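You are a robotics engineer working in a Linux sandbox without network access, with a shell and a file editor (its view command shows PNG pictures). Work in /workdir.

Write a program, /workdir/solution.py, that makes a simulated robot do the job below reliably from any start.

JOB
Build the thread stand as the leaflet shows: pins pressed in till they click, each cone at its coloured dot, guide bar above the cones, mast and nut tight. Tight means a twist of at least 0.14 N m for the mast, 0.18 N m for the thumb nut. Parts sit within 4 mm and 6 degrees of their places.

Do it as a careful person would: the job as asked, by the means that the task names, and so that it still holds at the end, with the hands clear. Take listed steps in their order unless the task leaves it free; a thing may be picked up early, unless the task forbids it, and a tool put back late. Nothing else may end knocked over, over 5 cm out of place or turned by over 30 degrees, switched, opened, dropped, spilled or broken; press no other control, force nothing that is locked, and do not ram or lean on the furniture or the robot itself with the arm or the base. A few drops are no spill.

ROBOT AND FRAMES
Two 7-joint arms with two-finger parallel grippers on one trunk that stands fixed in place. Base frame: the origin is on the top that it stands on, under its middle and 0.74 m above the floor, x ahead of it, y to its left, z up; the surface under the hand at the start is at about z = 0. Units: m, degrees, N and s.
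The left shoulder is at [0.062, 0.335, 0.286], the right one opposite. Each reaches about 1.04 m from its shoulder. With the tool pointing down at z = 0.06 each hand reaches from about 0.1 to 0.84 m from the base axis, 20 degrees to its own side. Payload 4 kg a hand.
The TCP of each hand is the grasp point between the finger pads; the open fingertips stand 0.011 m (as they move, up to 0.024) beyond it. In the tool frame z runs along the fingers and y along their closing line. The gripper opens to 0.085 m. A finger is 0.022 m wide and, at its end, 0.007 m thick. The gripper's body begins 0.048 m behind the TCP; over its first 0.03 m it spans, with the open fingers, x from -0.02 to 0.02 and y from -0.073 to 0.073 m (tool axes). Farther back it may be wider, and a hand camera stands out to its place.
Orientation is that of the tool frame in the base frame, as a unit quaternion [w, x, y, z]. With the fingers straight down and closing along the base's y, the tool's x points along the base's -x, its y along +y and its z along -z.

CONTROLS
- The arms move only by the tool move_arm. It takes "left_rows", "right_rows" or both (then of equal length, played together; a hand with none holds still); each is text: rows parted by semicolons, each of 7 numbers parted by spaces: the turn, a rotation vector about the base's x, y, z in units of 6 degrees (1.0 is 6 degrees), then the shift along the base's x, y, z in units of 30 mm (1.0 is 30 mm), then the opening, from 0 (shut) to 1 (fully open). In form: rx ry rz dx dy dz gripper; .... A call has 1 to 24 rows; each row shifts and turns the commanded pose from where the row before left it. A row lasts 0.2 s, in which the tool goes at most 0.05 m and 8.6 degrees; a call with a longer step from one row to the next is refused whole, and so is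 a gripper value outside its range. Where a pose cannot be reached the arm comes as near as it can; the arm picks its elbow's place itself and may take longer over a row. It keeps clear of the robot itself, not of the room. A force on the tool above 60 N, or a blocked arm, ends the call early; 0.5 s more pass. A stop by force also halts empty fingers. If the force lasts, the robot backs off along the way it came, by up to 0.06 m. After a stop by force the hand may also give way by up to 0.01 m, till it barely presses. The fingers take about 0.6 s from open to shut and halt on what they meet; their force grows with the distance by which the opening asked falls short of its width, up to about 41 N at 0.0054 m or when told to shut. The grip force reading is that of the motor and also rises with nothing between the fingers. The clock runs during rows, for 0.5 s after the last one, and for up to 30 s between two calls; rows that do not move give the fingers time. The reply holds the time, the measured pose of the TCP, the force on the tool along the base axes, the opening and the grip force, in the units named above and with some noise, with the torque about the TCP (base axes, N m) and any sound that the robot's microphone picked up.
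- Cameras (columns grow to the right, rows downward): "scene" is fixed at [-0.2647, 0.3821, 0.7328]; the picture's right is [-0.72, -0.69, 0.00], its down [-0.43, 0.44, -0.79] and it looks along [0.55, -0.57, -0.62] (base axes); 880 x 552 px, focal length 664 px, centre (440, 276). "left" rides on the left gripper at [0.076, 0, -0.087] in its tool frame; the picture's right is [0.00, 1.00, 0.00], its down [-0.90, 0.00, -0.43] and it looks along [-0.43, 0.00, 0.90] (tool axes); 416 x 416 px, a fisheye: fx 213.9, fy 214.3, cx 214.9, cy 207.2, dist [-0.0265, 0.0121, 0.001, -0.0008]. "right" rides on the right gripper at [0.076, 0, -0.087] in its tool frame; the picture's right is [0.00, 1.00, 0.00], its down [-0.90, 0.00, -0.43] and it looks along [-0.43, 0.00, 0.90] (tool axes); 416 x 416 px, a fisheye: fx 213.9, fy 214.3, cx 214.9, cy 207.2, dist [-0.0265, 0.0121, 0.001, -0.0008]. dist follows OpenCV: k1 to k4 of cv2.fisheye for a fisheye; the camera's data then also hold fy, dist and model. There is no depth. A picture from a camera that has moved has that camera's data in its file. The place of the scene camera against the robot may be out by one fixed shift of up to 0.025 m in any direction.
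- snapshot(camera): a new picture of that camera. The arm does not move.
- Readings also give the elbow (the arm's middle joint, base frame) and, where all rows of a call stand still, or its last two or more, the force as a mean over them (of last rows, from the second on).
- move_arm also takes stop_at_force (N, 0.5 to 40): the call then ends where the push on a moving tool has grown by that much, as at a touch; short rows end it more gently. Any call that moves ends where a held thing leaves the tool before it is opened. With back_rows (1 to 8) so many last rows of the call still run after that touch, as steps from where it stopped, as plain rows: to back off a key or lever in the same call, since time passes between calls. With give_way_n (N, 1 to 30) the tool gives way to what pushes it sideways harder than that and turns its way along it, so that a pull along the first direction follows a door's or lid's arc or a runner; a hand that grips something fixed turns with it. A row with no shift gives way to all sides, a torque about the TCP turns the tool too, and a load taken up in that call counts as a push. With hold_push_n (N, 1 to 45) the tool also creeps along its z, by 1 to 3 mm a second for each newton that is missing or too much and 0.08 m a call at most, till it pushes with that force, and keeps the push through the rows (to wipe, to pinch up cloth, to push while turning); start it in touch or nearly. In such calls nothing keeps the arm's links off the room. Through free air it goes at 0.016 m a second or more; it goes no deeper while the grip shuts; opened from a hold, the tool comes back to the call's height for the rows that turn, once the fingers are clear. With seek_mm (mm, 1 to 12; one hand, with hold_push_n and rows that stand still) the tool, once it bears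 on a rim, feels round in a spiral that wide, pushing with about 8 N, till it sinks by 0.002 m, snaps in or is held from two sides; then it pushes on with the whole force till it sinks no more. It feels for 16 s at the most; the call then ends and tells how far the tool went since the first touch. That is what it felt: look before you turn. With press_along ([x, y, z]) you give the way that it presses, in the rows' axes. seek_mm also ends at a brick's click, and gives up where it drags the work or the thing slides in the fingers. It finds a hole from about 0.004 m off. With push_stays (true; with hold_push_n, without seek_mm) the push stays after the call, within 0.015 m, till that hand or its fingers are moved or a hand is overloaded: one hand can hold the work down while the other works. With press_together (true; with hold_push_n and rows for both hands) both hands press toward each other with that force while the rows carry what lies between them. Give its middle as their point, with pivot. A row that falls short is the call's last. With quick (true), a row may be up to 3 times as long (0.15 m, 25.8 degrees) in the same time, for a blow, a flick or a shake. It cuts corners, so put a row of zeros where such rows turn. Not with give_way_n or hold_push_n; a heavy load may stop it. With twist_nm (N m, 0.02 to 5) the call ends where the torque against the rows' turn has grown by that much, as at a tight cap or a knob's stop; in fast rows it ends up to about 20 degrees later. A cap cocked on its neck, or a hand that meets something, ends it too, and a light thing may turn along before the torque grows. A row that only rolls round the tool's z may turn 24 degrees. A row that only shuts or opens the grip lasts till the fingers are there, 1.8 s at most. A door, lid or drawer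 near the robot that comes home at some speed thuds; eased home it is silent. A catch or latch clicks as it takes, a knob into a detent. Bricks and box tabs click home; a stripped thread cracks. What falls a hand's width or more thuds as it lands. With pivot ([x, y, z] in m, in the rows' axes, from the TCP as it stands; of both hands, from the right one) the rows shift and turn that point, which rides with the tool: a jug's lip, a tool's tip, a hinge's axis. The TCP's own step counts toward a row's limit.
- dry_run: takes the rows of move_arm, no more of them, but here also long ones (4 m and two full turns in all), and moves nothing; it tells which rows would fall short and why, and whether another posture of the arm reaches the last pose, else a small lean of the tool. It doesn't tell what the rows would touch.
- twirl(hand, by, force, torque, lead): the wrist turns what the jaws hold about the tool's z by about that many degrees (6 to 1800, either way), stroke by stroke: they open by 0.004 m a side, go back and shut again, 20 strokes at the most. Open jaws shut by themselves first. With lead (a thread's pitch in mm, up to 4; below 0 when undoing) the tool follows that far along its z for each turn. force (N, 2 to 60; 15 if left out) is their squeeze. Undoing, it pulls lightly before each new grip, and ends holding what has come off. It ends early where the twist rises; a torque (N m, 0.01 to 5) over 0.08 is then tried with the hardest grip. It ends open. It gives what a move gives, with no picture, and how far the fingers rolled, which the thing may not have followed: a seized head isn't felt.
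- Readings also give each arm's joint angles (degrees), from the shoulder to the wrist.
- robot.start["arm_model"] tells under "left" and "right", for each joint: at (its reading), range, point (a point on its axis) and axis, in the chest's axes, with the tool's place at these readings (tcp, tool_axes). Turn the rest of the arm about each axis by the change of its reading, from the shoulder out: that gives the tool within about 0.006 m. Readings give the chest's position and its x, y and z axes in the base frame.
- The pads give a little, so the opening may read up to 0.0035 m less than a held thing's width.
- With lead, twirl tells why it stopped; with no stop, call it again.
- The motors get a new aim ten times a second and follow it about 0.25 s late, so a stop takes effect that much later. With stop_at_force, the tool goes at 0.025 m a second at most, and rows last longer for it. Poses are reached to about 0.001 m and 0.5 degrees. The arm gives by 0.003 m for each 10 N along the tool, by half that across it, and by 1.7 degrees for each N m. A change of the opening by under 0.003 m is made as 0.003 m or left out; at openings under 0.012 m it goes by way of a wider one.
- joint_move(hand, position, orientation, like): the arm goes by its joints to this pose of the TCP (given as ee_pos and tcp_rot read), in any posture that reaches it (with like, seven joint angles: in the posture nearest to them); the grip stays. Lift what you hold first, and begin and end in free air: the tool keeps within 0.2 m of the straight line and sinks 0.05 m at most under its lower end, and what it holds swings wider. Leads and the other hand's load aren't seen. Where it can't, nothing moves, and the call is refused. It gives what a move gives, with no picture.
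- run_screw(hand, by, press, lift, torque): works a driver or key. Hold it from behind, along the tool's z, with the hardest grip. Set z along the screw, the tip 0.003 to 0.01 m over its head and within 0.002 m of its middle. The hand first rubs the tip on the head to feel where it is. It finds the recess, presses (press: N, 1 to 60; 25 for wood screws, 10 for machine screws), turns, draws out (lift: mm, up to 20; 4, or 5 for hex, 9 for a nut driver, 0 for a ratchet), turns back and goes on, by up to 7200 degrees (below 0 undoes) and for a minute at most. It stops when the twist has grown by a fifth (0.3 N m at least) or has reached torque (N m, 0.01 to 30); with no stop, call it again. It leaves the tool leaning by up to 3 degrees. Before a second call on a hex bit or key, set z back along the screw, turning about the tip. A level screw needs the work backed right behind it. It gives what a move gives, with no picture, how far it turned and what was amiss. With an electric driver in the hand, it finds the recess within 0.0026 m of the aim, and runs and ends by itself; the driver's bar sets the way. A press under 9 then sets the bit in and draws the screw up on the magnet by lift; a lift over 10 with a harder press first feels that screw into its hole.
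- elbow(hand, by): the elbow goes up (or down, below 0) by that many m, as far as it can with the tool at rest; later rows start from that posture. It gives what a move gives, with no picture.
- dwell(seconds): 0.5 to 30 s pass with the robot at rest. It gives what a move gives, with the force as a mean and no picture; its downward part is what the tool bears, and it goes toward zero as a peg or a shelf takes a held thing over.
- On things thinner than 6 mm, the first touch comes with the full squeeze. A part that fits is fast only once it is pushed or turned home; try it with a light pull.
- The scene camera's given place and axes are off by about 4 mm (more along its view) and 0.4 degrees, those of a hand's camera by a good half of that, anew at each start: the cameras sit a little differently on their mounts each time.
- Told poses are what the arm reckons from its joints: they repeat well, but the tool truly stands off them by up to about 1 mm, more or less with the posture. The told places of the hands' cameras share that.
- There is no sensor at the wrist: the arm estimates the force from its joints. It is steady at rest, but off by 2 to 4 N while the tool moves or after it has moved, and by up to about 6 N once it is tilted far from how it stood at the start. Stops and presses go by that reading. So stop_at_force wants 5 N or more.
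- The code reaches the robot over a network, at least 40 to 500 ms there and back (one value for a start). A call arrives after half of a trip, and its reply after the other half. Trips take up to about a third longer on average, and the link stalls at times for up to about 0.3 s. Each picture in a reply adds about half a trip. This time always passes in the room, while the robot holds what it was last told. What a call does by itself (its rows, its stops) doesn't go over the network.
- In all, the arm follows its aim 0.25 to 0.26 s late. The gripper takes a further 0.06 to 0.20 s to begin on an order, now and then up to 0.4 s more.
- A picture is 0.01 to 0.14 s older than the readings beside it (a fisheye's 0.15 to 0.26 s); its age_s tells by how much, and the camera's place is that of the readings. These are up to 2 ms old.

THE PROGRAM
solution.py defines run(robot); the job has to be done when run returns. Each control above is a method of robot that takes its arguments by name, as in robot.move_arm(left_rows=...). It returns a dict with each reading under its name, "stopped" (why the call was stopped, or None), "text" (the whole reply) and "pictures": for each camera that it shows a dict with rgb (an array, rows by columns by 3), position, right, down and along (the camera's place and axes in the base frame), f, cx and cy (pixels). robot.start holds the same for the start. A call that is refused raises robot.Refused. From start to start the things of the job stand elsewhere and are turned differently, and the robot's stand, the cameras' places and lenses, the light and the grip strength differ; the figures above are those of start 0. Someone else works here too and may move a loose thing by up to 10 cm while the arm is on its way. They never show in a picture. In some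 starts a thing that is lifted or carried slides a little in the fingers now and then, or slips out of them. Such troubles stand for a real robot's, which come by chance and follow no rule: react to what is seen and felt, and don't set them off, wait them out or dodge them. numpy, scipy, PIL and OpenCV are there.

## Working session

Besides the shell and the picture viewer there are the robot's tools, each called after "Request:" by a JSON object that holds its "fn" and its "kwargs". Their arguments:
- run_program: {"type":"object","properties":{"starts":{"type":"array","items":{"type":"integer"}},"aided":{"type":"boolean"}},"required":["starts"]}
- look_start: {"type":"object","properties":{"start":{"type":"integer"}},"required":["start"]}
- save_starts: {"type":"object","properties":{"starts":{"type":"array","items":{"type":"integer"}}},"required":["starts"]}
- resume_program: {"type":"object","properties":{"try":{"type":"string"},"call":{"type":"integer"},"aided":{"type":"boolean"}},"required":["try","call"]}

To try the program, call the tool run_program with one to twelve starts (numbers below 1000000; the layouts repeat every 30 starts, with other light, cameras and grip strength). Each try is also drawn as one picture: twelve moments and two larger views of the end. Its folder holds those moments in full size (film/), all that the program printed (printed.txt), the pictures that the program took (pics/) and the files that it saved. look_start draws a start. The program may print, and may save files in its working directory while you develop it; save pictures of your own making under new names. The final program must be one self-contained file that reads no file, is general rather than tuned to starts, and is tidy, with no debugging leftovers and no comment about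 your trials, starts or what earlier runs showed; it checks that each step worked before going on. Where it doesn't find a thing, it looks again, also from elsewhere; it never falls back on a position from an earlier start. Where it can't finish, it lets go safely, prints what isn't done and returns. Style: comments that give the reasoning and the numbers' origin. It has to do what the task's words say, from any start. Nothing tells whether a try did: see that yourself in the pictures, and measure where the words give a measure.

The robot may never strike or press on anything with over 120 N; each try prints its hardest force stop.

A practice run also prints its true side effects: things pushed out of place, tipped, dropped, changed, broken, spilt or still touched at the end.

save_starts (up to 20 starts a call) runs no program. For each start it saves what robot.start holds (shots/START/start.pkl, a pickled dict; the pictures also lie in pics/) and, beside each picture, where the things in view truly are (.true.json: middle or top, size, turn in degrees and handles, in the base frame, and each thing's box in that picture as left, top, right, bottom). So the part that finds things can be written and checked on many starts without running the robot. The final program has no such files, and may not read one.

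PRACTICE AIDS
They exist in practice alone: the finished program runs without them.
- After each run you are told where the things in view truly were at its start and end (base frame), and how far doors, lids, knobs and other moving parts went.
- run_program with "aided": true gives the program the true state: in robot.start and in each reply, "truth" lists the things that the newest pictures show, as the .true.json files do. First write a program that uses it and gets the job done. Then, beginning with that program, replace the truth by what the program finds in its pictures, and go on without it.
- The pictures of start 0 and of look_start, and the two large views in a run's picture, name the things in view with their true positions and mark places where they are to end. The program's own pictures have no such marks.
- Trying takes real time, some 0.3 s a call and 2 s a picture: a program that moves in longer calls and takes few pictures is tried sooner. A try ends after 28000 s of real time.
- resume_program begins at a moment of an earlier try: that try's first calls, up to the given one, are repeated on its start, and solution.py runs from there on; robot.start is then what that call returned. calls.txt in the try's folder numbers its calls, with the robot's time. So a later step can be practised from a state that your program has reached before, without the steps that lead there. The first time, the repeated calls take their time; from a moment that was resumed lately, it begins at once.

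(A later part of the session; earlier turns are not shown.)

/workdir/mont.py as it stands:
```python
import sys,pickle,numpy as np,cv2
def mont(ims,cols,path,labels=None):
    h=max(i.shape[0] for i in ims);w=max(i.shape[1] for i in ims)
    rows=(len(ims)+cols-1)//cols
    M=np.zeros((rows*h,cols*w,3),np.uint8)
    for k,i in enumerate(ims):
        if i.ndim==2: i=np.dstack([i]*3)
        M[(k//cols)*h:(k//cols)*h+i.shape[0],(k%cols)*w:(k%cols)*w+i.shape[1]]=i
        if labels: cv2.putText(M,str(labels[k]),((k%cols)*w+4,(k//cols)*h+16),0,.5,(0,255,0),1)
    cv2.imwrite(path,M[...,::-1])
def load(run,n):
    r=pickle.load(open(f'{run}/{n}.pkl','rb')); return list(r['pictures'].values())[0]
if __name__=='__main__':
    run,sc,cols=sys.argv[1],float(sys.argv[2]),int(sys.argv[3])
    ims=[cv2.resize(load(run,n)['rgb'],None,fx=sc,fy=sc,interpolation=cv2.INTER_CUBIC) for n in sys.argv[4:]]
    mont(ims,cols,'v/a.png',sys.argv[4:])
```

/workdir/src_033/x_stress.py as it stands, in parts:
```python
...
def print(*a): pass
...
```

Request:
{"fn": "run_program", "kwargs": {"starts": [116,117,119,120,121,122,123,124,125,126]}}

```text
start 116: the program ran to its end; ended at 1815 s after 823 calls; force stops 0; side effects: none; picture: runs/035_start116/film.png
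truly, at the start (base frame, m): thread stand base middle [0.295, -0.135, 0.015], turned -90.0 degrees; cone seat middle [0.057, -0.091, 0.007], turned -44.0 degrees; thread cone middle [0.311, -0.498, 0.031], turned 173.0 degrees; spool cap middle [0.135, -0.041, 0.008], turned -8.0 degrees; cone seat middle [0.166, 0.213, 0.007], turned 128.0 degrees; thread cone middle [0.182, -0.344, 0.031], turned -122.0 degrees; spool cap middle [0.202, -0.101, 0.008], turned -132.0 degrees; cone seat middle [0.281, 0.107, 0.007], turned 80.0 degrees; thread cone middle [0.38, -0.451, 0.031], turned -172.0 degrees; spool cap middle [0.39, 0.156, 0.008], turned -56.0 degrees; cone seat middle [0.46, 0.171, 0.007], turned 135.0 degrees; thread cone middle [0.224, -0.429, 0.031], turned 65.0 degrees; spool cap middle [0.211, 0.012, 0.008], turned -73.0 degrees; guide bar middle [0.375, -0.205, 0.006], turned -86.0 degrees; mast middle [0.454, -0.316, 0.098], turned 178.0 degrees; spool pin middle [0.447, -0.057, 0.053], turned -177.0 degrees
truly, at the end (base frame, m): thread stand base middle [0.295, -0.135, 0.015], turned -90.0 degrees; cone seat middle [0.296, -0.257, 0.023], turned -1.0 degrees; thread cone middle [0.296, -0.013, 0.06], turned -66.0 degrees; spool cap middle [0.295, -0.258, 0.099], turned -71.0 degrees; cone seat middle [0.295, -0.188, 0.023], turned -173.0 degrees; thread cone middle [0.296, -0.084, 0.06], turned -116.0 degrees; spool cap middle [0.296, -0.014, 0.099], turned -102.0 degrees; cone seat middle [0.295, -0.014, 0.023], turned 8.0 degrees; thread cone middle [0.296, -0.188, 0.06], turned -94.0 degrees; spool cap middle [0.296, -0.187, 0.099], turned -50.0 degrees; cone seat middle [0.295, -0.084, 0.023], turned 81.0 degrees; thread cone middle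 [0.296, -0.258, 0.06], turned 72.0 degrees; spool cap middle [0.295, -0.084, 0.099], turned -48.0 degrees; guide bar middle [0.296, -0.135, 0.172], turned -90.0 degrees; mast middle [0.295, -0.135, 0.102], turned -132.0 degrees; spool pin middle [0.295, -0.187, 0.064], turned 175.0 degrees
cap at socket 3: the cap is no longer where it was
The thread stand is built.

start 117: the program ran to its end; ended at 1680 s after 769 calls; force stops 0; side effects: none; picture: runs/035_start117/film.png
truly, at the start (base frame, m): thread stand base middle [0.248, -0.017, 0.015], turned -91.0 degrees; cone seat middle [0.347, 0.16, 0.007], turned -92.0 degrees; thread cone middle [0.393, -0.476, 0.031], turned -168.0 degrees; spool cap middle [0.186, 0.234, 0.008], turned -117.0 degrees; cone seat middle [0.146, 0.356, 0.007], turned 87.0 degrees; thread cone middle [0.158, -0.119, 0.031], turned -80.0 degrees; spool cap middle [0.076, -0.055, 0.008], turned -37.0 degrees; cone seat middle [0.084, 0.054, 0.007], turned -14.0 degrees; thread cone middle [0.299, -0.317, 0.031], turned -101.0 degrees; spool cap middle [0.339, 0.093, 0.008], turned -20.0 degrees; cone seat middle [0.353, 0.26, 0.007], turned -138.0 degrees; thread cone middle [0.266, -0.24, 0.031], turned -45.0 degrees; spool cap middle [0.47, 0.274, 0.008], turned 132.0 degrees; guide bar middle [0.33, -0.106, 0.006], turned -91.0 degrees; mast middle [0.405, -0.224, 0.098], turned -177.0 degrees; spool pin middle [0.426, 0.048, 0.053], turned 175.0 degrees
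truly, at the end (base frame, m): thread stand base middle [0.248, -0.017, 0.015], turned -91.0 degrees; cone seat middle [0.247, -0.069, 0.023], turned -82.0 degrees; thread cone middle [0.249, 0.105, 0.06], turned -62.0 degrees; spool cap middle [0.246, -0.069, 0.099], turned -88.0 degrees; cone seat middle [0.245, -0.14, 0.023], turned 69.0 degrees; thread cone middle [0.248, 0.035, 0.06], turned -58.0 degrees; spool cap middle [0.245, -0.14, 0.099], turned 76.0 degrees; cone seat middle [0.249, 0.104, 0.023], turned -44.0 degrees; thread cone middle [0.247, -0.069, 0.06], turned -48.0 degrees; spool cap middle [0.248, 0.035, 0.099], turned 3.0 degrees; cone seat middle [0.249, 0.035, 0.023], turned -97.0 degrees; thread cone middle [0.246, -0.141, 0.06], turned -63.0 degrees; spool cap middle [0.249, 0.104, 0.099], turned 116.0 degrees; guide bar middle [0.247, -0.017, 0.172], turned -90.0 degrees; mast middle [0.248, -0.017, 0.102], turned -129.0 degrees; thumb nut middle [0.248, -0.017, 0.186], turned 125.0 degrees
The thread stand is built.

start 119: the program ran to its end; ended at 1757 s after 775 calls; force stops 0; side effects: none; picture: runs/035_start119/film.png
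truly, at the start (base frame, m): thread stand base middle [0.281, -0.195, 0.015], turned -92.0 degrees; cone seat middle [0.244, 0.05, 0.007], turned 19.0 degrees; thread cone middle [0.288, -0.598, 0.031], turned 106.0 degrees; spool cap middle [0.456, 0.057, 0.008], turned 133.0 degrees; cone seat middle [0.277, 0.129, 0.007], turned -41.0 degrees; thread cone middle [0.181, -0.411, 0.031], turned -31.0 degrees; spool cap middle [0.14, 0.097, 0.008], turned 127.0 degrees; cone seat middle [0.105, -0.018, 0.007], turned 136.0 degrees; thread cone middle [0.391, -0.466, 0.031], turned 10.0 degrees; spool cap middle [0.378, 0.032, 0.008], turned 95.0 degrees; cone seat middle [0.154, -0.174, 0.007], turned -165.0 degrees; thread cone middle [0.302, -0.431, 0.031], turned 29.0 degrees; spool cap middle [0.398, -0.077, 0.008], turned -76.0 degrees; guide bar middle [0.378, -0.272, 0.006], turned -90.0 degrees; mast middle [0.447, -0.371, 0.098], turned 178.0 degrees; spool pin middle [0.468, -0.053, 0.053], turned -175.0 degrees
truly, at the end (base frame, m): thread stand base middle [0.281, -0.195, 0.015], turned -92.0 degrees; cone seat middle [0.284, -0.143, 0.023], turned -37.0 degrees; thread cone middle [0.285, -0.072, 0.06], turned -173.0 degrees; spool cap middle [0.277, -0.317, 0.099], turned 131.0 degrees; cone seat middle [0.28, -0.246, 0.023], turned 18.0 degrees; thread cone middle [0.284, -0.143, 0.06], turned -33.0 degrees; spool cap middle [0.279, -0.247, 0.099], turned 136.0 degrees; cone seat middle [0.276, -0.318, 0.023], turned 98.0 degrees; thread cone middle [0.279, -0.247, 0.06], turned 98.0 degrees; spool cap middle [0.286, -0.073, 0.099], turned 117.0 degrees; cone seat middle [0.286, -0.073, 0.023], turned -155.0 degrees; thread cone middle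 [0.278, -0.317, 0.06], turned -26.0 degrees; spool cap middle [0.283, -0.143, 0.099], turned -53.0 degrees; guide bar middle [0.282, -0.195, 0.172], turned -90.0 degrees; mast middle [0.281, -0.195, 0.102], turned -177.0 degrees; spool pin middle [0.279, -0.247, 0.065], turned 180.0 degrees
The thread stand is built.

start 120: the program ran to its end; ended at 1496 s after 764 calls; force stops 0; side effects: none; picture: runs/035_start120/film.png
truly, at the start (base frame, m): thread stand base middle [0.245, -0.135, 0.015], turned -90.0 degrees; cone seat middle [0.364, 0.034, 0.007], turned 3.0 degrees; thread cone middle [0.368, -0.571, 0.031], turned 122.0 degrees; spool cap middle [0.162, -0.007, 0.008], turned -55.0 degrees; cone seat middle [0.362, 0.188, 0.007], turned 100.0 degrees; thread cone middle [0.186, -0.42, 0.031], turned -45.0 degrees; spool cap middle [0.072, -0.099, 0.008], turned 70.0 degrees; cone seat middle [0.253, 0.136, 0.007], turned -102.0 degrees; thread cone middle [0.371, -0.415, 0.031], turned -117.0 degrees; spool cap middle [0.429, 0.19, 0.008], turned -54.0 degrees; cone seat middle [0.14, 0.082, 0.007], turned -57.0 degrees; thread cone middle [0.279, -0.483, 0.031], turned -69.0 degrees; spool cap middle [0.121, -0.186, 0.008], turned 146.0 degrees; guide bar middle [0.328, -0.205, 0.006], turned -91.0 degrees; mast middle [0.409, -0.285, 0.098], turned 164.0 degrees; spool pin middle [0.413, -0.036, 0.053], turned -178.0 degrees
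truly, at the end (base frame, m): thread stand base middle [0.245, -0.136, 0.015], turned -90.0 degrees; cone seat middle [0.245, -0.083, 0.023], turned -58.0 degrees; thread cone middle [0.245, -0.013, 0.06], turned -178.0 degrees; spool cap middle [0.244, -0.014, 0.099], turned -39.0 degrees; cone seat middle [0.245, -0.188, 0.023], turned 34.0 degrees; thread cone middle [0.244, -0.084, 0.06], turned -52.0 degrees; spool cap middle [0.245, -0.189, 0.099], turned 78.0 degrees; cone seat middle [0.245, -0.014, 0.023], turned -55.0 degrees; thread cone middle [0.245, -0.188, 0.06], turned -46.0 degrees; spool cap middle [0.245, -0.083, 0.099], turned -92.0 degrees; cone seat middle [0.244, -0.258, 0.023], turned -22.0 degrees; thread cone middle [0.246, -0.259, 0.06], turned -9.0 degrees; spool cap middle [0.245, -0.259, 0.099], turned 172.0 degrees; guide bar middle [0.244, -0.136, 0.172], turned -91.0 degrees; mast middle [0.245, -0.136, 0.102], turned 166.0 degrees; thumb nut middle [0.245, -0.136, 0.186], turned -178.0 degrees
The thread stand is built.

start 121: the program ran to its end; ended at 1789 s after 878 calls; force stops 0; side effects: none; picture: runs/035_start121/film.png
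truly, at the start (base frame, m): thread stand base middle [0.319, -0.148, 0.015], turned -92.0 degrees; cone seat middle [0.188, -0.051, 0.007], turned -6.0 degrees; thread cone middle [0.386, -0.502, 0.031], turned -105.0 degrees; spool cap middle [0.246, 0.165, 0.008], turned -150.0 degrees; cone seat middle [0.17, 0.088, 0.007], turned -108.0 degrees; thread cone middle [0.198, -0.297, 0.031], turned 161.0 degrees; spool cap middle [0.259, 0.048, 0.008], turned 161.0 degrees; cone seat middle [0.124, -0.133, 0.007], turned 103.0 degrees; thread cone middle [0.462, -0.341, 0.031], turned -93.0 degrees; spool cap middle [0.327, 0.16, 0.008], turned -165.0 degrees; cone seat middle [0.204, -0.138, 0.007], turned -137.0 degrees; thread cone middle [0.287, -0.408, 0.031], turned 20.0 degrees; spool cap middle [0.175, 0.161, 0.008], turned 7.0 degrees; guide bar middle [0.396, -0.206, 0.006], turned 89.0 degrees; mast middle [0.457, -0.268, 0.098], turned 177.0 degrees; spool pin middle [0.458, -0.017, 0.053], turned -178.0 degrees
truly, at the end (base frame, m): thread stand base middle [0.319, -0.148, 0.015], turned -92.0 degrees; cone seat middle [0.315, -0.271, 0.023], turned -56.0 degrees; thread cone middle [0.323, -0.026, 0.06], turned -72.0 degrees; spool cap middle [0.323, -0.026, 0.099], turned -147.0 degrees; cone seat middle [0.321, -0.097, 0.023], turned -91.0 degrees; thread cone middle [0.321, -0.098, 0.06], turned -154.0 degrees; spool cap middle [0.32, -0.096, 0.099], turned 153.0 degrees; cone seat middle [0.318, -0.201, 0.023], turned 71.0 degrees; thread cone middle [0.317, -0.202, 0.06], turned -68.0 degrees; spool cap middle [0.315, -0.271, 0.099], turned -167.0 degrees; cone seat middle [0.323, -0.027, 0.023], turned -127.0 degrees; thread cone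 middle [0.315, -0.272, 0.06], turned 19.0 degrees; spool cap middle [0.316, -0.201, 0.099], turned 17.0 degrees; guide bar middle [0.319, -0.148, 0.172], turned 91.0 degrees; mast middle [0.319, -0.148, 0.102], turned -158.0 degrees; spool pin middle [0.323, -0.026, 0.064], turned -151.0 degrees
green cone at socket 3: the part slipped out of the fingers
red cone at socket 1: the part slipped out of the fingers
The thread stand is built.

start 122: the program ran to its end; ended at 2524 s after 1126 calls; force stops 0; side effects: none; picture: runs/035_start122/film.png
truly, at the start (base frame, m): thread stand base middle [0.213, 0.018, 0.015], turned 64.0 degrees; cone seat middle [0.236, 0.251, 0.007], turned -97.0 degrees; thread cone middle [0.253, -0.409, 0.031], turned -120.0 degrees; spool cap middle [0.467, 0.329, 0.008], turned -134.0 degrees; cone seat middle [0.332, 0.236, 0.007], turned 143.0 degrees; thread cone middle [0.286, -0.188, 0.031], turned -112.0 degrees; spool cap middle [0.422, 0.249, 0.008], turned 20.0 degrees; cone seat middle [0.328, 0.315, 0.007], turned 26.0 degrees; thread cone middle [0.42, -0.27, 0.031], turned 125.0 degrees; spool cap middle [0.166, 0.37, 0.008], turned -9.0 degrees; cone seat middle [0.09, 0.234, 0.007], turned -16.0 degrees; thread cone middle [0.21, -0.227, 0.031], turned -15.0 degrees; spool cap middle [0.365, 0.158, 0.008], turned 54.0 degrees; guide bar middle [0.382, -0.088, 0.006], turned -89.0 degrees; mast middle [0.448, -0.157, 0.098], turned 173.0 degrees; spool pin middle [0.439, 0.153, 0.053], turned -167.0 degrees
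truly, at the end (base frame, m): thread stand base middle [0.211, 0.018, 0.015], turned 64.0 degrees; cone seat middle [0.189, -0.03, 0.023], turned -144.0 degrees; thread cone middle [0.157, -0.092, 0.06], turned -151.0 degrees; spool cap middle [0.157, -0.092, 0.099], turned 121.0 degrees; cone seat middle [0.233, 0.064, 0.023], turned 118.0 degrees; thread cone middle [0.188, -0.029, 0.06], turned -79.0 degrees; spool cap middle [0.188, -0.03, 0.099], turned 18.0 degrees; cone seat middle [0.158, -0.091, 0.023], turned -140.0 degrees; thread cone middle [0.233, 0.065, 0.06], turned 63.0 degrees; spool cap middle [0.263, 0.128, 0.099], turned -54.0 degrees; cone seat middle [0.264, 0.128, 0.023], turned 7.0 degrees; thread cone middle [0.263, 0.128, 0.06], turned -31.0 degrees; spool cap middle [0.233, 0.064, 0.099], turned 52.0 degrees; guide bar middle [0.21, 0.018, 0.172], turned -113.0 degrees; mast middle [0.211, 0.018, 0.102], turned 5.0 degrees; thumb nut middle [0.211, 0.018, 0.186], turned 157.0 degrees
mast: it does not go on
mast: the fingers met something on their way down
mast: it is not on its stud
mast: the part slipped out of the fingers
seat at socket 1: the part slipped out of the fingers
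The thread stand is built.

start 123: the program ran to its end; ended at 1630 s after 820 calls; force stops 0; side effects: none; picture: runs/035_start123/film.png
truly, at the start (base frame, m): thread stand base middle [0.299, -0.194, 0.015], turned -96.0 degrees; cone seat middle [0.397, 0.043, 0.007], turned 90.0 degrees; thread cone middle [0.34, -0.64, 0.031], turned 124.0 degrees; spool cap middle [0.263, 0.057, 0.008], turned -157.0 degrees; cone seat middle [0.179, 0.097, 0.007], turned 172.0 degrees; thread cone middle [0.146, -0.319, 0.031], turned 101.0 degrees; spool cap middle [0.167, -0.083, 0.008], turned 41.0 degrees; cone seat middle [0.163, 0.021, 0.007], turned 25.0 degrees; thread cone middle [0.347, -0.485, 0.031], turned -130.0 degrees; spool cap middle [0.305, 0.132, 0.008], turned -16.0 degrees; cone seat middle [0.145, 0.177, 0.007], turned 76.0 degrees; thread cone middle [0.244, -0.596, 0.031], turned 8.0 degrees; spool cap middle [0.183, -0.224, 0.008], turned -4.0 degrees; guide bar middle [0.382, -0.27, 0.006], turned -90.0 degrees; mast middle [0.443, -0.36, 0.098], turned 173.0 degrees; spool pin middle [0.452, -0.097, 0.053], turned -174.0 degrees
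truly, at the end (base frame, m): thread stand base middle [0.299, -0.195, 0.015], turned -96.0 degrees; cone seat middle [0.285, -0.316, 0.023], turned -126.0 degrees; thread cone middle [0.312, -0.073, 0.06], turned -50.0 degrees; spool cap middle [0.305, -0.143, 0.099], turned -163.0 degrees; cone seat middle [0.305, -0.143, 0.023], turned 76.0 degrees; thread cone middle [0.305, -0.143, 0.06], turned 167.0 degrees; spool cap middle [0.311, -0.074, 0.099], turned 26.0 degrees; cone seat middle [0.294, -0.247, 0.023], turned 18.0 degrees; thread cone middle [0.294, -0.246, 0.06], turned -129.0 degrees; spool cap middle [0.293, -0.247, 0.099], turned 15.0 degrees; cone seat middle [0.312, -0.073, 0.023], turned -97.0 degrees; thread cone middle [0.287, -0.316, 0.06], turned -46.0 degrees; spool cap middle [0.286, -0.316, 0.099], turned -24.0 degrees; guide bar middle [0.299, -0.195, 0.172], turned -94.0 degrees; mast middle [0.299, -0.195, 0.102], turned -118.0 degrees; spool pin middle [0.312, -0.073, 0.064], turned 141.0 degrees
seat at socket 2: the part slipped out of the fingers
The thread stand is built.

start 124: the program ran to its end; ended at 1572 s after 794 calls; force stops 0; side effects: none; picture: runs/035_start124/film.png
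truly, at the start (base frame, m): thread stand base middle [0.244, 0.111, 0.015], turned 107.0 degrees; cone seat middle [0.31, 0.317, 0.007], turned -97.0 degrees; thread cone middle [0.377, -0.288, 0.031], turned -45.0 degrees; spool cap middle [0.466, 0.422, 0.008], turned 154.0 degrees; cone seat middle [0.232, 0.408, 0.007], turned -90.0 degrees; thread cone middle [0.366, -0.109, 0.031], turned -68.0 degrees; spool cap middle [0.45, 0.333, 0.008], turned 19.0 degrees; cone seat middle [0.309, 0.413, 0.007], turned -94.0 degrees; thread cone middle [0.41, -0.189, 0.031], turned 150.0 degrees; spool cap middle [0.12, 0.413, 0.008], turned 96.0 degrees; cone seat middle [0.181, 0.326, 0.007], turned -4.0 degrees; thread cone middle [0.134, -0.162, 0.031], turned -103.0 degrees; spool cap middle [0.379, 0.277, 0.008], turned -164.0 degrees; guide bar middle [0.386, 0.072, 0.006], turned -85.0 degrees; mast middle [0.468, -0.045, 0.098], turned 165.0 degrees; spool pin middle [0.479, 0.202, 0.053], turned 170.0 degrees
truly, at the end (base frame, m): thread stand base middle [0.245, 0.111, 0.015], turned 107.0 degrees; cone seat middle [0.26, 0.061, 0.023], turned -64.0 degrees; thread cone middle [0.28, -0.006, 0.06], turned -50.0 degrees; spool cap middle [0.281, -0.006, 0.099], turned 154.0 degrees; cone seat middle [0.28, -0.006, 0.023], turned -72.0 degrees; thread cone middle [0.259, 0.061, 0.06], turned -22.0 degrees; spool cap middle [0.26, 0.061, 0.099], turned -6.0 degrees; cone seat middle [0.229, 0.16, 0.023], turned 150.0 degrees; thread cone middle [0.228, 0.161, 0.06], turned 167.0 degrees; spool cap middle [0.209, 0.227, 0.099], turned 108.0 degrees; cone seat middle [0.209, 0.227, 0.023], turned 13.0 degrees; thread cone middle [0.208, 0.228, 0.06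], turned 178.0 degrees; spool cap middle [0.229, 0.161, 0.099], turned 177.0 degrees; guide bar middle [0.244, 0.11, 0.172], turned -70.0 degrees; mast middle [0.245, 0.111, 0.102], turned -151.0 degrees; spool pin middle [0.208, 0.227, 0.065], turned -131.0 degrees
red cone at socket 1: the cone is no longer where it was
The thread stand is built.

start 125: the program ran to its end; ended at 1890 s after 818 calls; force stops 0; side effects: none; picture: runs/035_start125/film.png
truly, at the start (base frame, m): thread stand base middle [0.291, -0.18, 0.015], turned -98.0 degrees; cone seat middle [0.095, 0.194, 0.007], turned 110.0 degrees; thread cone middle [0.373, -0.597, 0.031], turned -125.0 degrees; spool cap middle [0.477, 0.118, 0.008], turned 49.0 degrees; cone seat middle [0.267, 0.08, 0.007], turned 103.0 degrees; thread cone middle [0.161, -0.32, 0.031], turned -49.0 degrees; spool cap middle [0.154, -0.217, 0.008], turned -176.0 degrees; cone seat middle [0.148, 0.109, 0.007], turned -63.0 degrees; thread cone middle [0.277, -0.415, 0.031], turned 65.0 degrees; spool cap middle [0.193, -0.064, 0.008], turned 7.0 degrees; cone seat middle [0.365, 0.119, 0.007], turned 64.0 degrees; thread cone middle [0.416, -0.515, 0.031], turned -107.0 degrees; spool cap middle [0.355, 0.026, 0.008], turned -33.0 degrees; guide bar middle [0.383, -0.259, 0.006], turned -91.0 degrees; mast middle [0.447, -0.354, 0.098], turned 176.0 degrees; spool pin middle [0.446, -0.097, 0.053], turned -177.0 degrees
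truly, at the end (base frame, m): thread stand base middle [0.291, -0.181, 0.015], turned -98.0 degrees; cone seat middle [0.308, -0.059, 0.023], turned -66.0 degrees; thread cone middle [0.308, -0.059, 0.06], turned -78.0 degrees; spool cap middle [0.284, -0.232, 0.099], turned 42.0 degrees; cone seat middle [0.284, -0.232, 0.023], turned 122.0 degrees; thread cone middle [0.298, -0.13, 0.06], turned -2.0 degrees; spool cap middle [0.274, -0.303, 0.099], turned 177.0 degrees; cone seat middle [0.274, -0.302, 0.023], turned -76.0 degrees; thread cone middle [0.285, -0.233, 0.06], turned 9.0 degrees; spool cap middle [0.308, -0.06, 0.099], turned 29.0 degrees; cone seat middle [0.298, -0.129, 0.023], turned 6.0 degrees; thread cone middle [0.274, -0.302, 0.06], turned -20.0 degrees; spool cap middle [0.298, -0.129, 0.099], turned -29.0 degrees; guide bar middle [0.29, -0.181, 0.172], turned -96.0 degrees; mast middle [0.291, -0.181, 0.102], turned -179.0 degrees; spool pin middle [0.274, -0.302, 0.065], turned 172.0 degrees
seat at socket 2: the seat is no longer where it was
The thread stand is built.

start 126: the program ran to its end; ended at 1630 s after 787 calls; force stops 0; side effects: none; picture: runs/035_start126/film.png
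truly, at the start (base frame, m): thread stand base middle [0.292, -0.185, 0.015], turned -88.0 degrees; cone seat middle [0.235, 0.048, 0.007], turned 65.0 degrees; thread cone middle [0.427, -0.633, 0.031], turned 131.0 degrees; spool cap middle [0.226, 0.117, 0.008], turned -49.0 degrees; cone seat middle [0.168, -0.239, 0.007], turned 146.0 degrees; thread cone middle [0.187, -0.373, 0.031], turned -162.0 degrees; spool cap middle [0.098, -0.068, 0.008], turned -94.0 degrees; cone seat middle [0.145, 0.09, 0.007], turned 13.0 degrees; thread cone middle [0.394, -0.461, 0.031], turned -7.0 degrees; spool cap middle [0.337, 0.058, 0.008], turned 39.0 degrees; cone seat middle [0.454, 0.114, 0.007], turned 55.0 degrees; thread cone middle [0.247, -0.489, 0.031], turned 156.0 degrees; spool cap middle [0.388, -0.073, 0.008], turned -119.0 degrees; guide bar middle [0.377, -0.274, 0.006], turned -89.0 degrees; mast middle [0.444, -0.328, 0.098], turned -178.0 degrees; spool pin middle [0.475, -0.093, 0.053], turned -179.0 degrees
truly, at the end (base frame, m): thread stand base middle [0.292, -0.185, 0.015], turned -88.0 degrees; cone seat middle [0.294, -0.236, 0.023], turned 92.0 degrees; thread cone middle [0.288, -0.063, 0.06], turned 133.0 degrees; spool cap middle [0.294, -0.237, 0.099], turned -20.0 degrees; cone seat middle [0.296, -0.307, 0.023], turned 22.0 degrees; thread cone middle [0.29, -0.132, 0.06], turned -136.0 degrees; spool cap middle [0.297, -0.307, 0.099], turned -152.0 degrees; cone seat middle [0.289, -0.062, 0.023], turned -177.0 degrees; thread cone middle [0.293, -0.237, 0.06], turned 118.0 degrees; spool cap middle [0.288, -0.063, 0.099], turned 16.0 degrees; cone seat middle [0.29, -0.133, 0.023], turned -20.0 degrees; thread cone middle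 [0.297, -0.306, 0.06], turned 133.0 degrees; spool cap middle [0.291, -0.132, 0.099], turned -104.0 degrees; guide bar middle [0.292, -0.185, 0.172], turned -87.0 degrees; mast middle [0.292, -0.185, 0.102], turned -175.0 degrees; spool pin middle [0.294, -0.237, 0.065], turned 176.0 degrees
The thread stand is built.
```

```bash
cd /workdir && cat ends.py && python3 ends.py 035 && ls runs/035_start122 runs/035_start122/film && ls runs/035_start122/pics | wc -l && cat runs/035_start122/printed.txt
```

```text
import glob,cv2,os,sys,numpy as np
from mont import mont
ims=[];lab=[]
for d in sorted(glob.glob(f'runs/{sys.argv[1]}_*')):
    im=cv2.imread(sorted(glob.glob(d+'/film/*.png'))[-1])[...,::-1]; f=im.astype(int)
    m=np.uint8((f[...,2]>f[...,1]+15)&(f[...,0]>f[...,1]+10)); m[:int(.27*len(m))]=0; m=cv2.dilate(m,np.ones((15,15),np.uint8))
    n,_,st,c=cv2.connectedComponentsWithStats(m); i=1+st[1:,4].argmax(); x,y=st[i,0]+st[i,2]/2,st[i,1]+st[i,3]/2-len(m)*.03; s=2.0*880/im.shape[1]*0.72
    ims.append(cv2.warpAffine(im,np.array([[s,0,220-s*x],[0,s,140-s*y]]),(440,280),flags=cv2.INTER_CUBIC)); lab.append(d[-3:])
while len(ims)%3: ims.append(ims[0]*0); lab.append('')
mont(ims,3,'v/a.png',lab)
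runs/035_start122:
calls.txt
film
film.png
pics
printed.txt
solution.py

runs/035_start122/film:
00_0s.png
01_70s.png
02_128s.png
03_197s.png
04_307s.png
05_490s.png
06_837s.png
07_1073s.png
08_1343s.png
09_1659s.png
10_2040s.png
11_2524s.png
340
mast: it does not go on
mast: the fingers met something on their way down
mast: it is not on its stud
mast: the part slipped out of the fingers
seat at socket 1: the part slipped out of the fingers
The thread stand is built.
```

View /workdir/v/a.png

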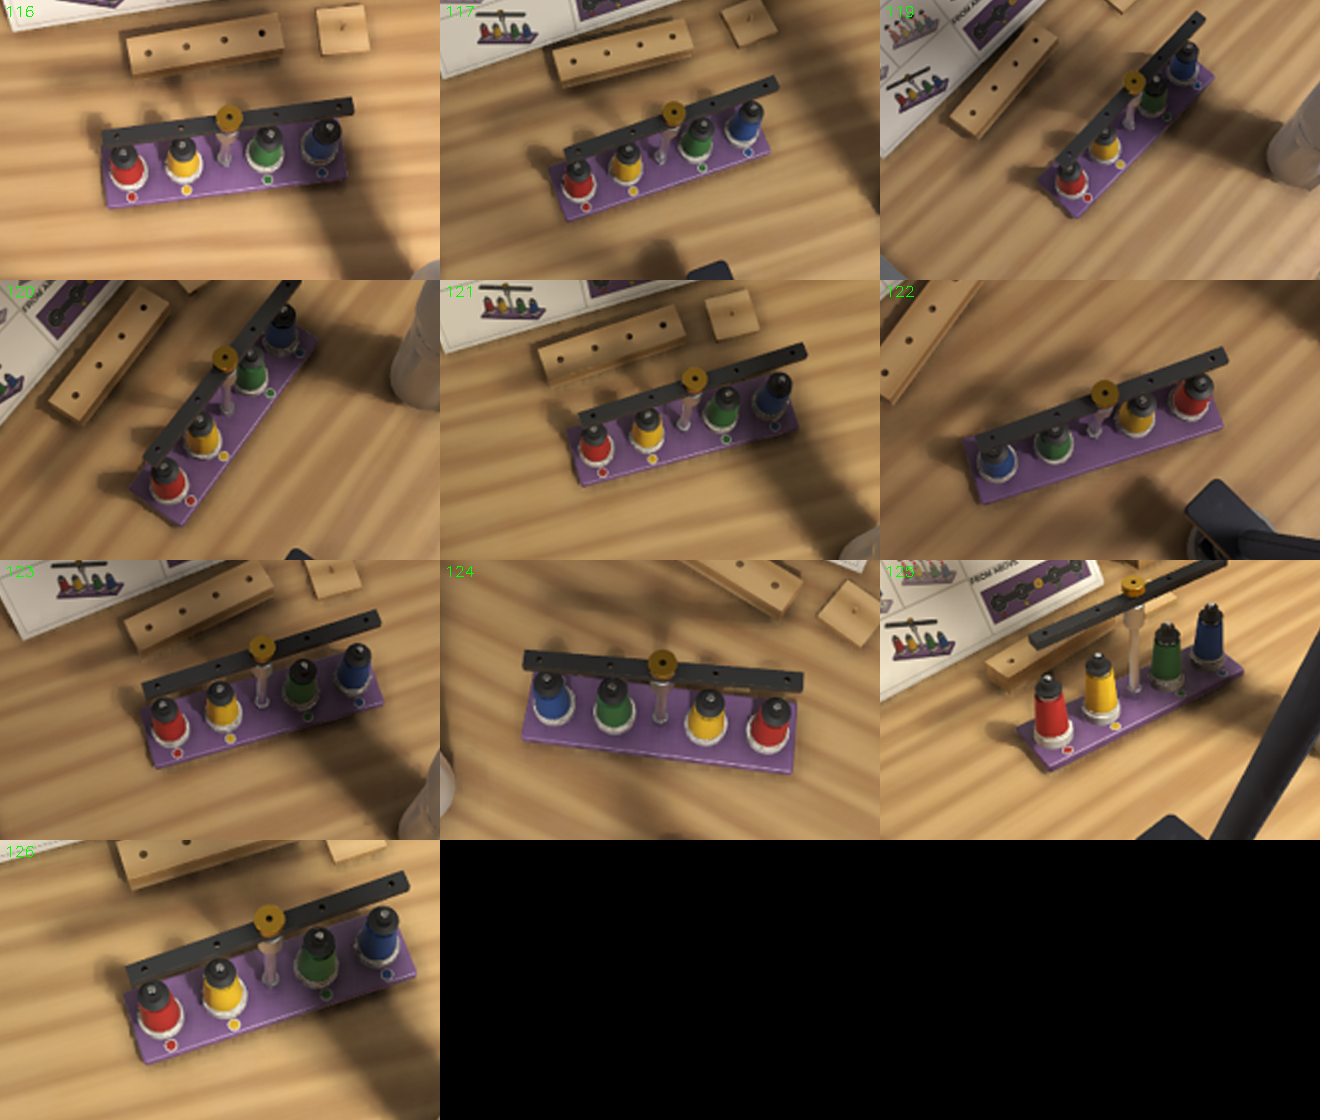

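```bash
cd /workdir && cat mont.py && sed -n 1,175p runs/035_start122/calls.txt | cut -c1-170; ls runs/035_start122/pics | head -70 | tr '\n' ' '
```

```text
import sys,pickle,numpy as np,cv2
def mont(ims,cols,path,labels=None):
    h=max(i.shape[0] for i in ims);w=max(i.shape[1] for i in ims)
    rows=(len(ims)+cols-1)//cols
    M=np.zeros((rows*h,cols*w,3),np.uint8)
    for k,i in enumerate(ims):
        if i.ndim==2: i=np.dstack([i]*3)
        M[(k//cols)*h:(k//cols)*h+i.shape[0],(k%cols)*w:(k%cols)*w+i.shape[1]]=i
        if labels: cv2.putText(M,str(labels[k]),((k%cols)*w+4,(k//cols)*h+16),0,.5,(0,255,0),1)
    cv2.imwrite(path,M[...,::-1])
def load(run,n):
    r=pickle.load(open(f'{run}/{n}.pkl','rb')); return list(r['pictures'].values())[0]
if __name__=='__main__':
    run,sc,cols=sys.argv[1],float(sys.argv[2]),int(sys.argv[3])
    ims=[cv2.resize(load(run,n)['rgb'],None,fx=sc,fy=sc,interpolation=cv2.INTER_CUBIC) for n in sys.argv[4:]]
    mont(ims,cols,'v/a.png',sys.argv[4:])
1 4.8 s joint_move
2 14.0 s joint_move
3 15.2 s dwell
4 15.4 s snapshot
5 17.6 s joint_move
6 18.8 s dwell
7 19.0 s snapshot
8 22.1 s joint_move
9 23.3 s dwell
10 23.5 s snapshot
11 32.0 s joint_move
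12 33.2 s dwell
13 33.4 s snapshot
14 37.0 s joint_move
15 40.3 s joint_move
16 41.5 s dwell
17 41.7 s snapshot
18 51.7 s joint_move
19 52.9 s dwell
20 53.0 s snapshot
21 55.5 s joint_move
22 56.8 s dwell
23 56.9 s snapshot
24 60.4 s joint_move
25 61.6 s dwell
26 61.8 s snapshot
27 65.4 s move_arm
28 69.6 s joint_move
29 70.8 s dwell
30 71.0 s snapshot
31 71.9 s move_arm
32 77.2 s joint_move
33 78.4 s dwell
34 78.5 s snapshot
35 79.5 s move_arm
36 84.8 s joint_move
37 86.0 s dwell
38 86.1 s snapshot
39 87.1 s move_arm
40 92.4 s joint_move
41 93.6 s dwell
42 93.8 s snapshot
43 95.3 s move_arm
44 96.2 s joint_move
45 97.5 s dwell
46 97.7 s snapshot
47 98.6 s move_arm
48 103.9 s joint_move
49 105.1 s dwell
50 105.3 s snapshot
51 106.2 s move_arm
52 111.4 s joint_move
53 112.6 s dwell
54 112.8 s snapshot
55 113.8 s move_arm
56 119.0 s joint_move
57 120.2 s dwell
58 120.4 s snapshot
59 122.1 s move_arm
60 127.5 s joint_move
61 129.1 s move_arm
62 132.8 s joint_move
63 134.0 s dwell
64 134.2 s snapshot
65 135.2 s move_arm
66 140.5 s joint_move
67 141.7 s dwell
68 141.9 s snapshot
69 142.9 s move_arm
70 148.1 s joint_move
71 149.2 s dwell
72 149.4 s snapshot
73 150.4 s move_arm
74 155.7 s joint_move
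75 156.9 s dwell
76 157.1 s snapshot
77 158.7 s move_arm
78 159.6 s joint_move
79 160.8 s dwell
80 161.0 s snapshot
81 162.0 s move_arm
82 167.2 s joint_move
83 168.4 s dwell
84 168.6 s snapshot
85 169.6 s move_arm
86 174.8 s joint_move
87 176.0 s dwell
88 176.2 s snapshot
89 177.2 s move_arm
90 182.4 s joint_move
91 183.6 s dwell
92 183.8 s snapshot
93 185.6 s move_arm
94 197.3 s move_arm
95 200.2 s joint_move
96 200.4 s dry_run
97 202.3 s move_arm
98 203.5 s dwell
99 203.7 s snapshot
100 204.7 s move_arm
101 208.6 s move_arm
102 209.9 s move_arm
103 211.5 s move_arm
104 214.0 s move_arm
105 217.2 s joint_move
106 217.4 s dry_run
107 218.6 s dwell
108 218.8 s snapshot
109 221.1 s move_arm
110 222.2 s dwell
111 222.4 s snapshot
112 223.5 s move_arm
113 227.3 s move_arm
114 228.2 s move_arm
115 229.1 s move_arm
116 229.9 s move_arm
117 230.8 s move_arm
118 232.1 s move_arm
119 233.4 s move_arm
120 234.5 s move_arm
121 235.4 s move_arm
122 236.3 s move_arm
123 237.2 s move_arm
124 238.7 s move_arm
125 240.0 s move_arm
126 241.1 s move_arm
127 242.0 s move_arm
128 242.9 s move_arm
129 245.2 s move_arm
130 246.5 s move_arm
131 247.6 s move_arm
132 248.5 s move_arm
133 249.4 s move_arm
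134 250.2 s move_arm
135 252.7 s move_arm
136 253.9 s move_arm
137 255.0 s move_arm
138 255.9 s move_arm
139 256.8 s move_arm
140 259.3 s move_arm
141 260.6 s move_arm
142 261.6 s move_arm
143 262.5 s move_arm
144 263.4 s move_arm
145 264.3 s move_arm
146 266.7 s move_arm
147 268.0 s move_arm
148 269.1 s move_arm
149 270.0 s move_arm
150 270.9 s move_arm
151 271.8 s move_arm
152 274.2 s move_arm
153 275.5 s move_arm
154 276.6 s move_arm
155 277.5 s move_arm
156 279.7 s move_arm
157 281.0 s move_arm
158 282.1 s move_arm
159 283.0 s move_arm
160 283.9 s move_arm
161 284.8 s move_arm
162 287.2 s move_arm
163 288.5 s move_arm
164 289.6 s move_arm
165 290.5 s move_arm
166 291.4 s move_arm
167 292.3 s move_arm
168 294.6 s move_arm
169 296.0 s move_arm
170 297.1 s move_arm
171 297.9 s move_arm
172 298.8 s move_arm
173 299.7 s move_arm
174 303.3 s move_arm
175 304.8 s move_arm
000_left.json 000_left.png 000_right.json 000_right.png 000_scene.json 000_scene.png 005_right.json 005_right.png 008_right.json 008_right.png 012_right.json 012_right.png 016_right.json 016_right.png 021_left.json 021_left.png 025_left.json 025_left.png 029_left.json 029_left.png 032_left.json 032_left.png 038_left.json 038_left.png 043_left.json 043_left.png 048_left.json 048_left.png 053_left.json 053_left.png 058_left.json 058_left.png 063_left.json 063_left.png 068_left.json 068_left.png 073_left.json 073_left.png 080_right.json 080_right.png 085_right.json 085_right.png 090_right.json 090_right.png 095_right.json 095_right.png 1006_left.json 1006_left.png 100_right.json 100_right.png 1012_left.json 1012_left.png 1021_left.json 1021_left.png 1025_left.json 1025_left.png 1038_left.json 1038_left.png 1045_right.json 1045_right.png 1054_right.json 1054_right.png 1057_right.json 1057_right.png 105_right.json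 105_right.png 1067_right.json 1067_right.png 1073_right.json 1073_right.png 
```

View /workdir/runs/035_start122/film.png

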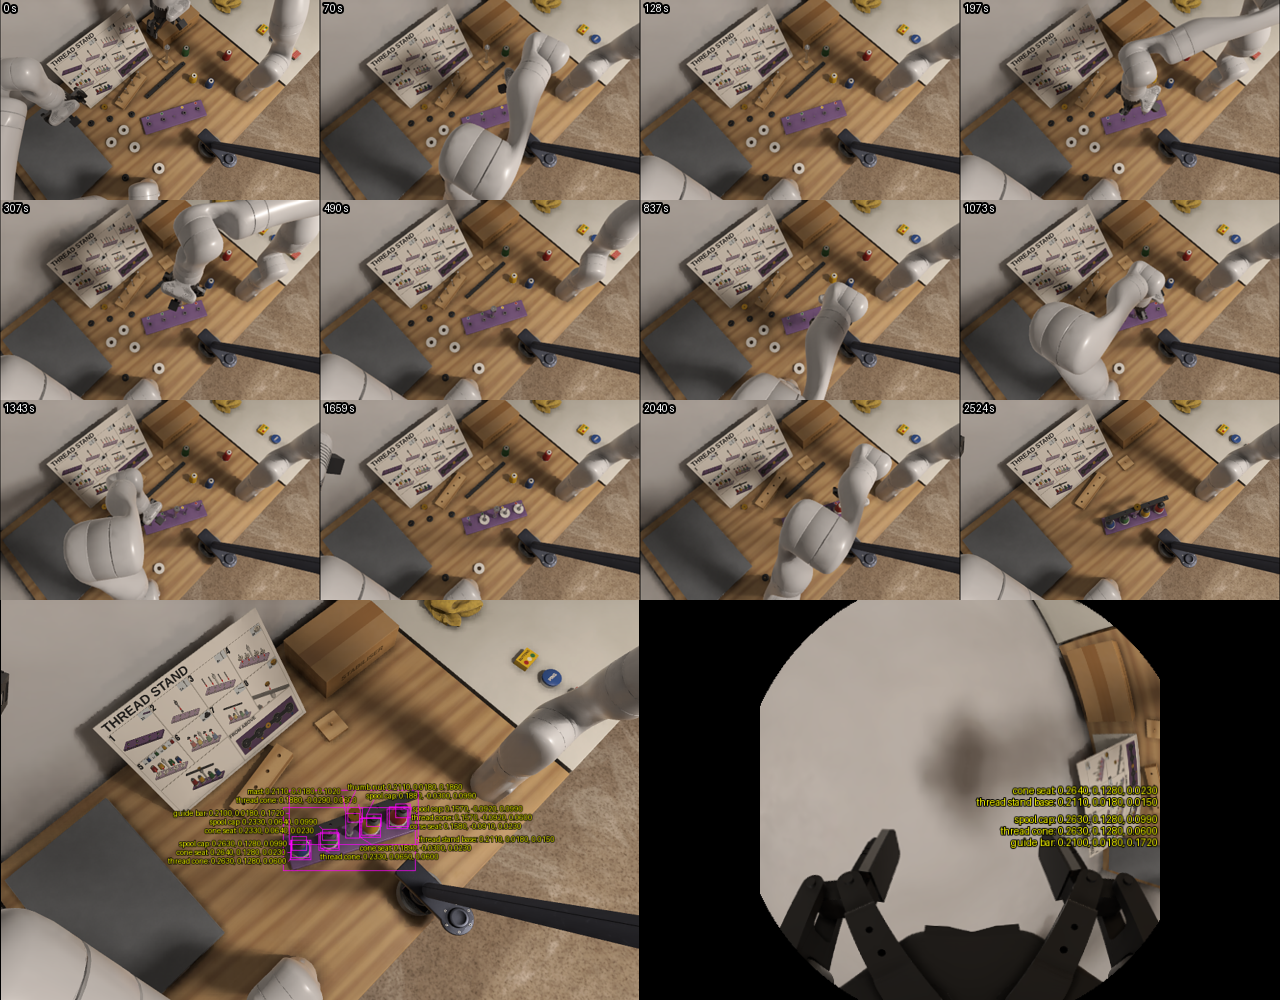

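```bash
cd /workdir && ls runs/035_start122/pics/*.png | sed 's/.*\///' | sort -n | sed -n 24,75p | tr '\n' ' '; echo; cat runs/035_start122/pics/105_right.json | tr -d ' \n'; echo; awk 'NR>=175 && NR<=330' runs/035_start122/calls.txt | awk '{printf "%s:%s:%s ", $1,$2,substr($4,1,4)}'
```

```text
100_right.png 105_right.png 110_right.png 114_right.png 123_right.png 133_right.png 137_right.png 230_right.png 233_right.png 236_right.png 240_right.png 246_left.png 249_left.png 252_left.png 255_left.png 263_right.png 272_right.png 276_right.png 293_right.png 301_right.png 305_right.png 308_right.png 311_right.png 316_left.png 319_left.png 322_left.png 325_left.png 331_left.png 340_right.png 343_right.png 346_right.png 350_right.png 355_left.png 358_left.png 361_left.png 365_left.png 368_left.png 371_left.png 374_left.png 388_right.png 391_right.png 395_right.png 398_right.png 403_left.png 406_left.png 409_left.png 414_left.png 417_left.png 420_left.png 424_left.png 447_right.png 450_right.png 
{"position":[0.2967,0.0765,0.226],"right":[0.3964,-0.9181,0.0029],"down":[-0.829,-0.3567,0.4308],"along":[-0.3945,-0.1731,-0.9024],"f":213.9,"cx":214.9,"cy":207.2,"fy":214.3,"dist":[-0.0265,0.0121,0.001,-0.0008],"model":"fisheye","age_s":0.228}
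175:304.8:move 176:307.5:move 177:310.6:join 178:311.6:move 179:317.0:move 180:321.7:move 181:322.6:move 182:323.5:move 183:324.4:move 184:327.4:move 185:328.7:move 186:329.6:move 187:330.9:move 188:332.2:move 189:333.3:move 190:334.8:move 191:335.9:move 192:337.4:move 193:338.9:move 194:345.4:join 195:346.6:dwel 196:346.8:snap 197:349.3:join 198:350.5:dwel 199:350.7:snap 200:353.5:join 201:354.7:dwel 202:354.9:snap 203:363.2:join 204:364.4:dwel 205:364.6:snap 206:368.1:join 207:369.6:move 208:383.6:join 209:384.8:dwel 210:385.0:snap 211:394.9:join 212:396.1:dwel 213:396.3:snap 214:398.6:join 215:399.8:dwel 216:400.0:snap 217:402.3:join 218:403.5:dwel 219:403.7:snap 220:417.8:join 221:419.4:move 222:421.4:join 223:421.6:dry_ 224:423.4:move 225:424.7:dwel 226:424.9:snap 227:425.9:move 228:429.8:move 229:430.9:move 230:432.4:move 231:434.9:move 232:438.3:join 233:438.5:dry_ 234:439.7:dwel 235:439.9:snap 236:442.1:move 237:443.3:dwel 238:443.5:snap 239:444.6:move 240:448.1:move 241:449.0:move 242:449.9:move 243:450.8:move 244:453.5:move 245:454.8:move 246:456.1:move 247:457.8:move 248:458.9:move 249:460.4:move 250:461.6:move 251:465.4:join 252:466.3:move 253:467.5:dwel 254:467.6:snap 255:468.7:move 256:471.6:move 257:473.1:move 258:474.3:move 259:475.6:move 260:483.3:join 261:484.4:dwel 262:484.7:snap 263:489.3:join 264:490.5:dwel 265:490.6:snap 266:494.7:join 267:495.8:dwel 268:496.0:snap 269:502.6:join 270:503.8:dwel 271:504.0:snap 272:507.8:join 273:517.3:join 274:518.5:dwel 275:518.7:snap 276:527.9:join 277:529.1:dwel 278:529.2:snap 279:531.4:join 280:532.5:dwel 281:532.7:snap 282:534.9:join 283:536.1:dwel 284:536.5:snap 285:546.9:move 286:550.2:join 287:551.0:move 288:552.2:dwel 289:552.4:snap 290:553.5:move 291:556.8:move 292:581.2:twir 293:582.3:move 294:585.5:join 295:594.3:join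 296:595.5:dwel 297:595.7:snap 298:599.2:join 299:600.4:dwel 300:600.6:snap 301:603.9:join 302:605.1:dwel 303:605.3:snap 304:614.8:join 305:616.0:dwel 306:616.2:snap 307:619.6:join 308:621.3:move 309:627.2:join 310:628.4:dwel 311:628.6:snap 312:638.9:join 313:640.1:dwel 314:640.3:snap 315:643.5:join 316:644.7:dwel 317:644.9:snap 318:647.1:join 319:648.3:dwel 320:648.5:snap 321:663.6:join 322:664.9:dwel 323:665.0:snap 324:671.9:join 325:673.1:dwel 326:673.2:snap 327:679.6:join 328:680.8:dwel 329:681.0:snap 330:712.5:move 
```

```bash
cd /workdir && cat > /tmp/m1.py <<'E'
import sys,cv2,json
sys.path.insert(0,'/workdir')
from mont import mont
d=sys.argv[1]; names=sys.argv[2:]
ims=[cv2.imread(f'{d}/pics/{n}.png')[...,::-1] for n in names]
for n in names: print(n, json.load(open(f'{d}/pics/{n}.json'))['position'])
mont(ims,3,'/workdir/v/a.png',names)
E
python3 /tmp/m1.py runs/035_start122 123_right 133_right 137_right 263_right 272_right 276_right 293_right 331_left 105_right
```

```text
123_right [0.4163, -0.0872, 0.3148]
133_right [0.1836, 0.0905, 0.4584]
137_right [0.1832, 0.0892, 0.328]
263_right [0.3926, -0.0986, 0.3148]
272_right [0.1517, -0.0314, 0.4588]
276_right [0.1512, -0.031, 0.3293]
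293_right [0.1372, 0.0423, 0.3111]
331_left [0.2855, 0.0264, 0.3112]
105_right [0.2967, 0.0765, 0.226]
```

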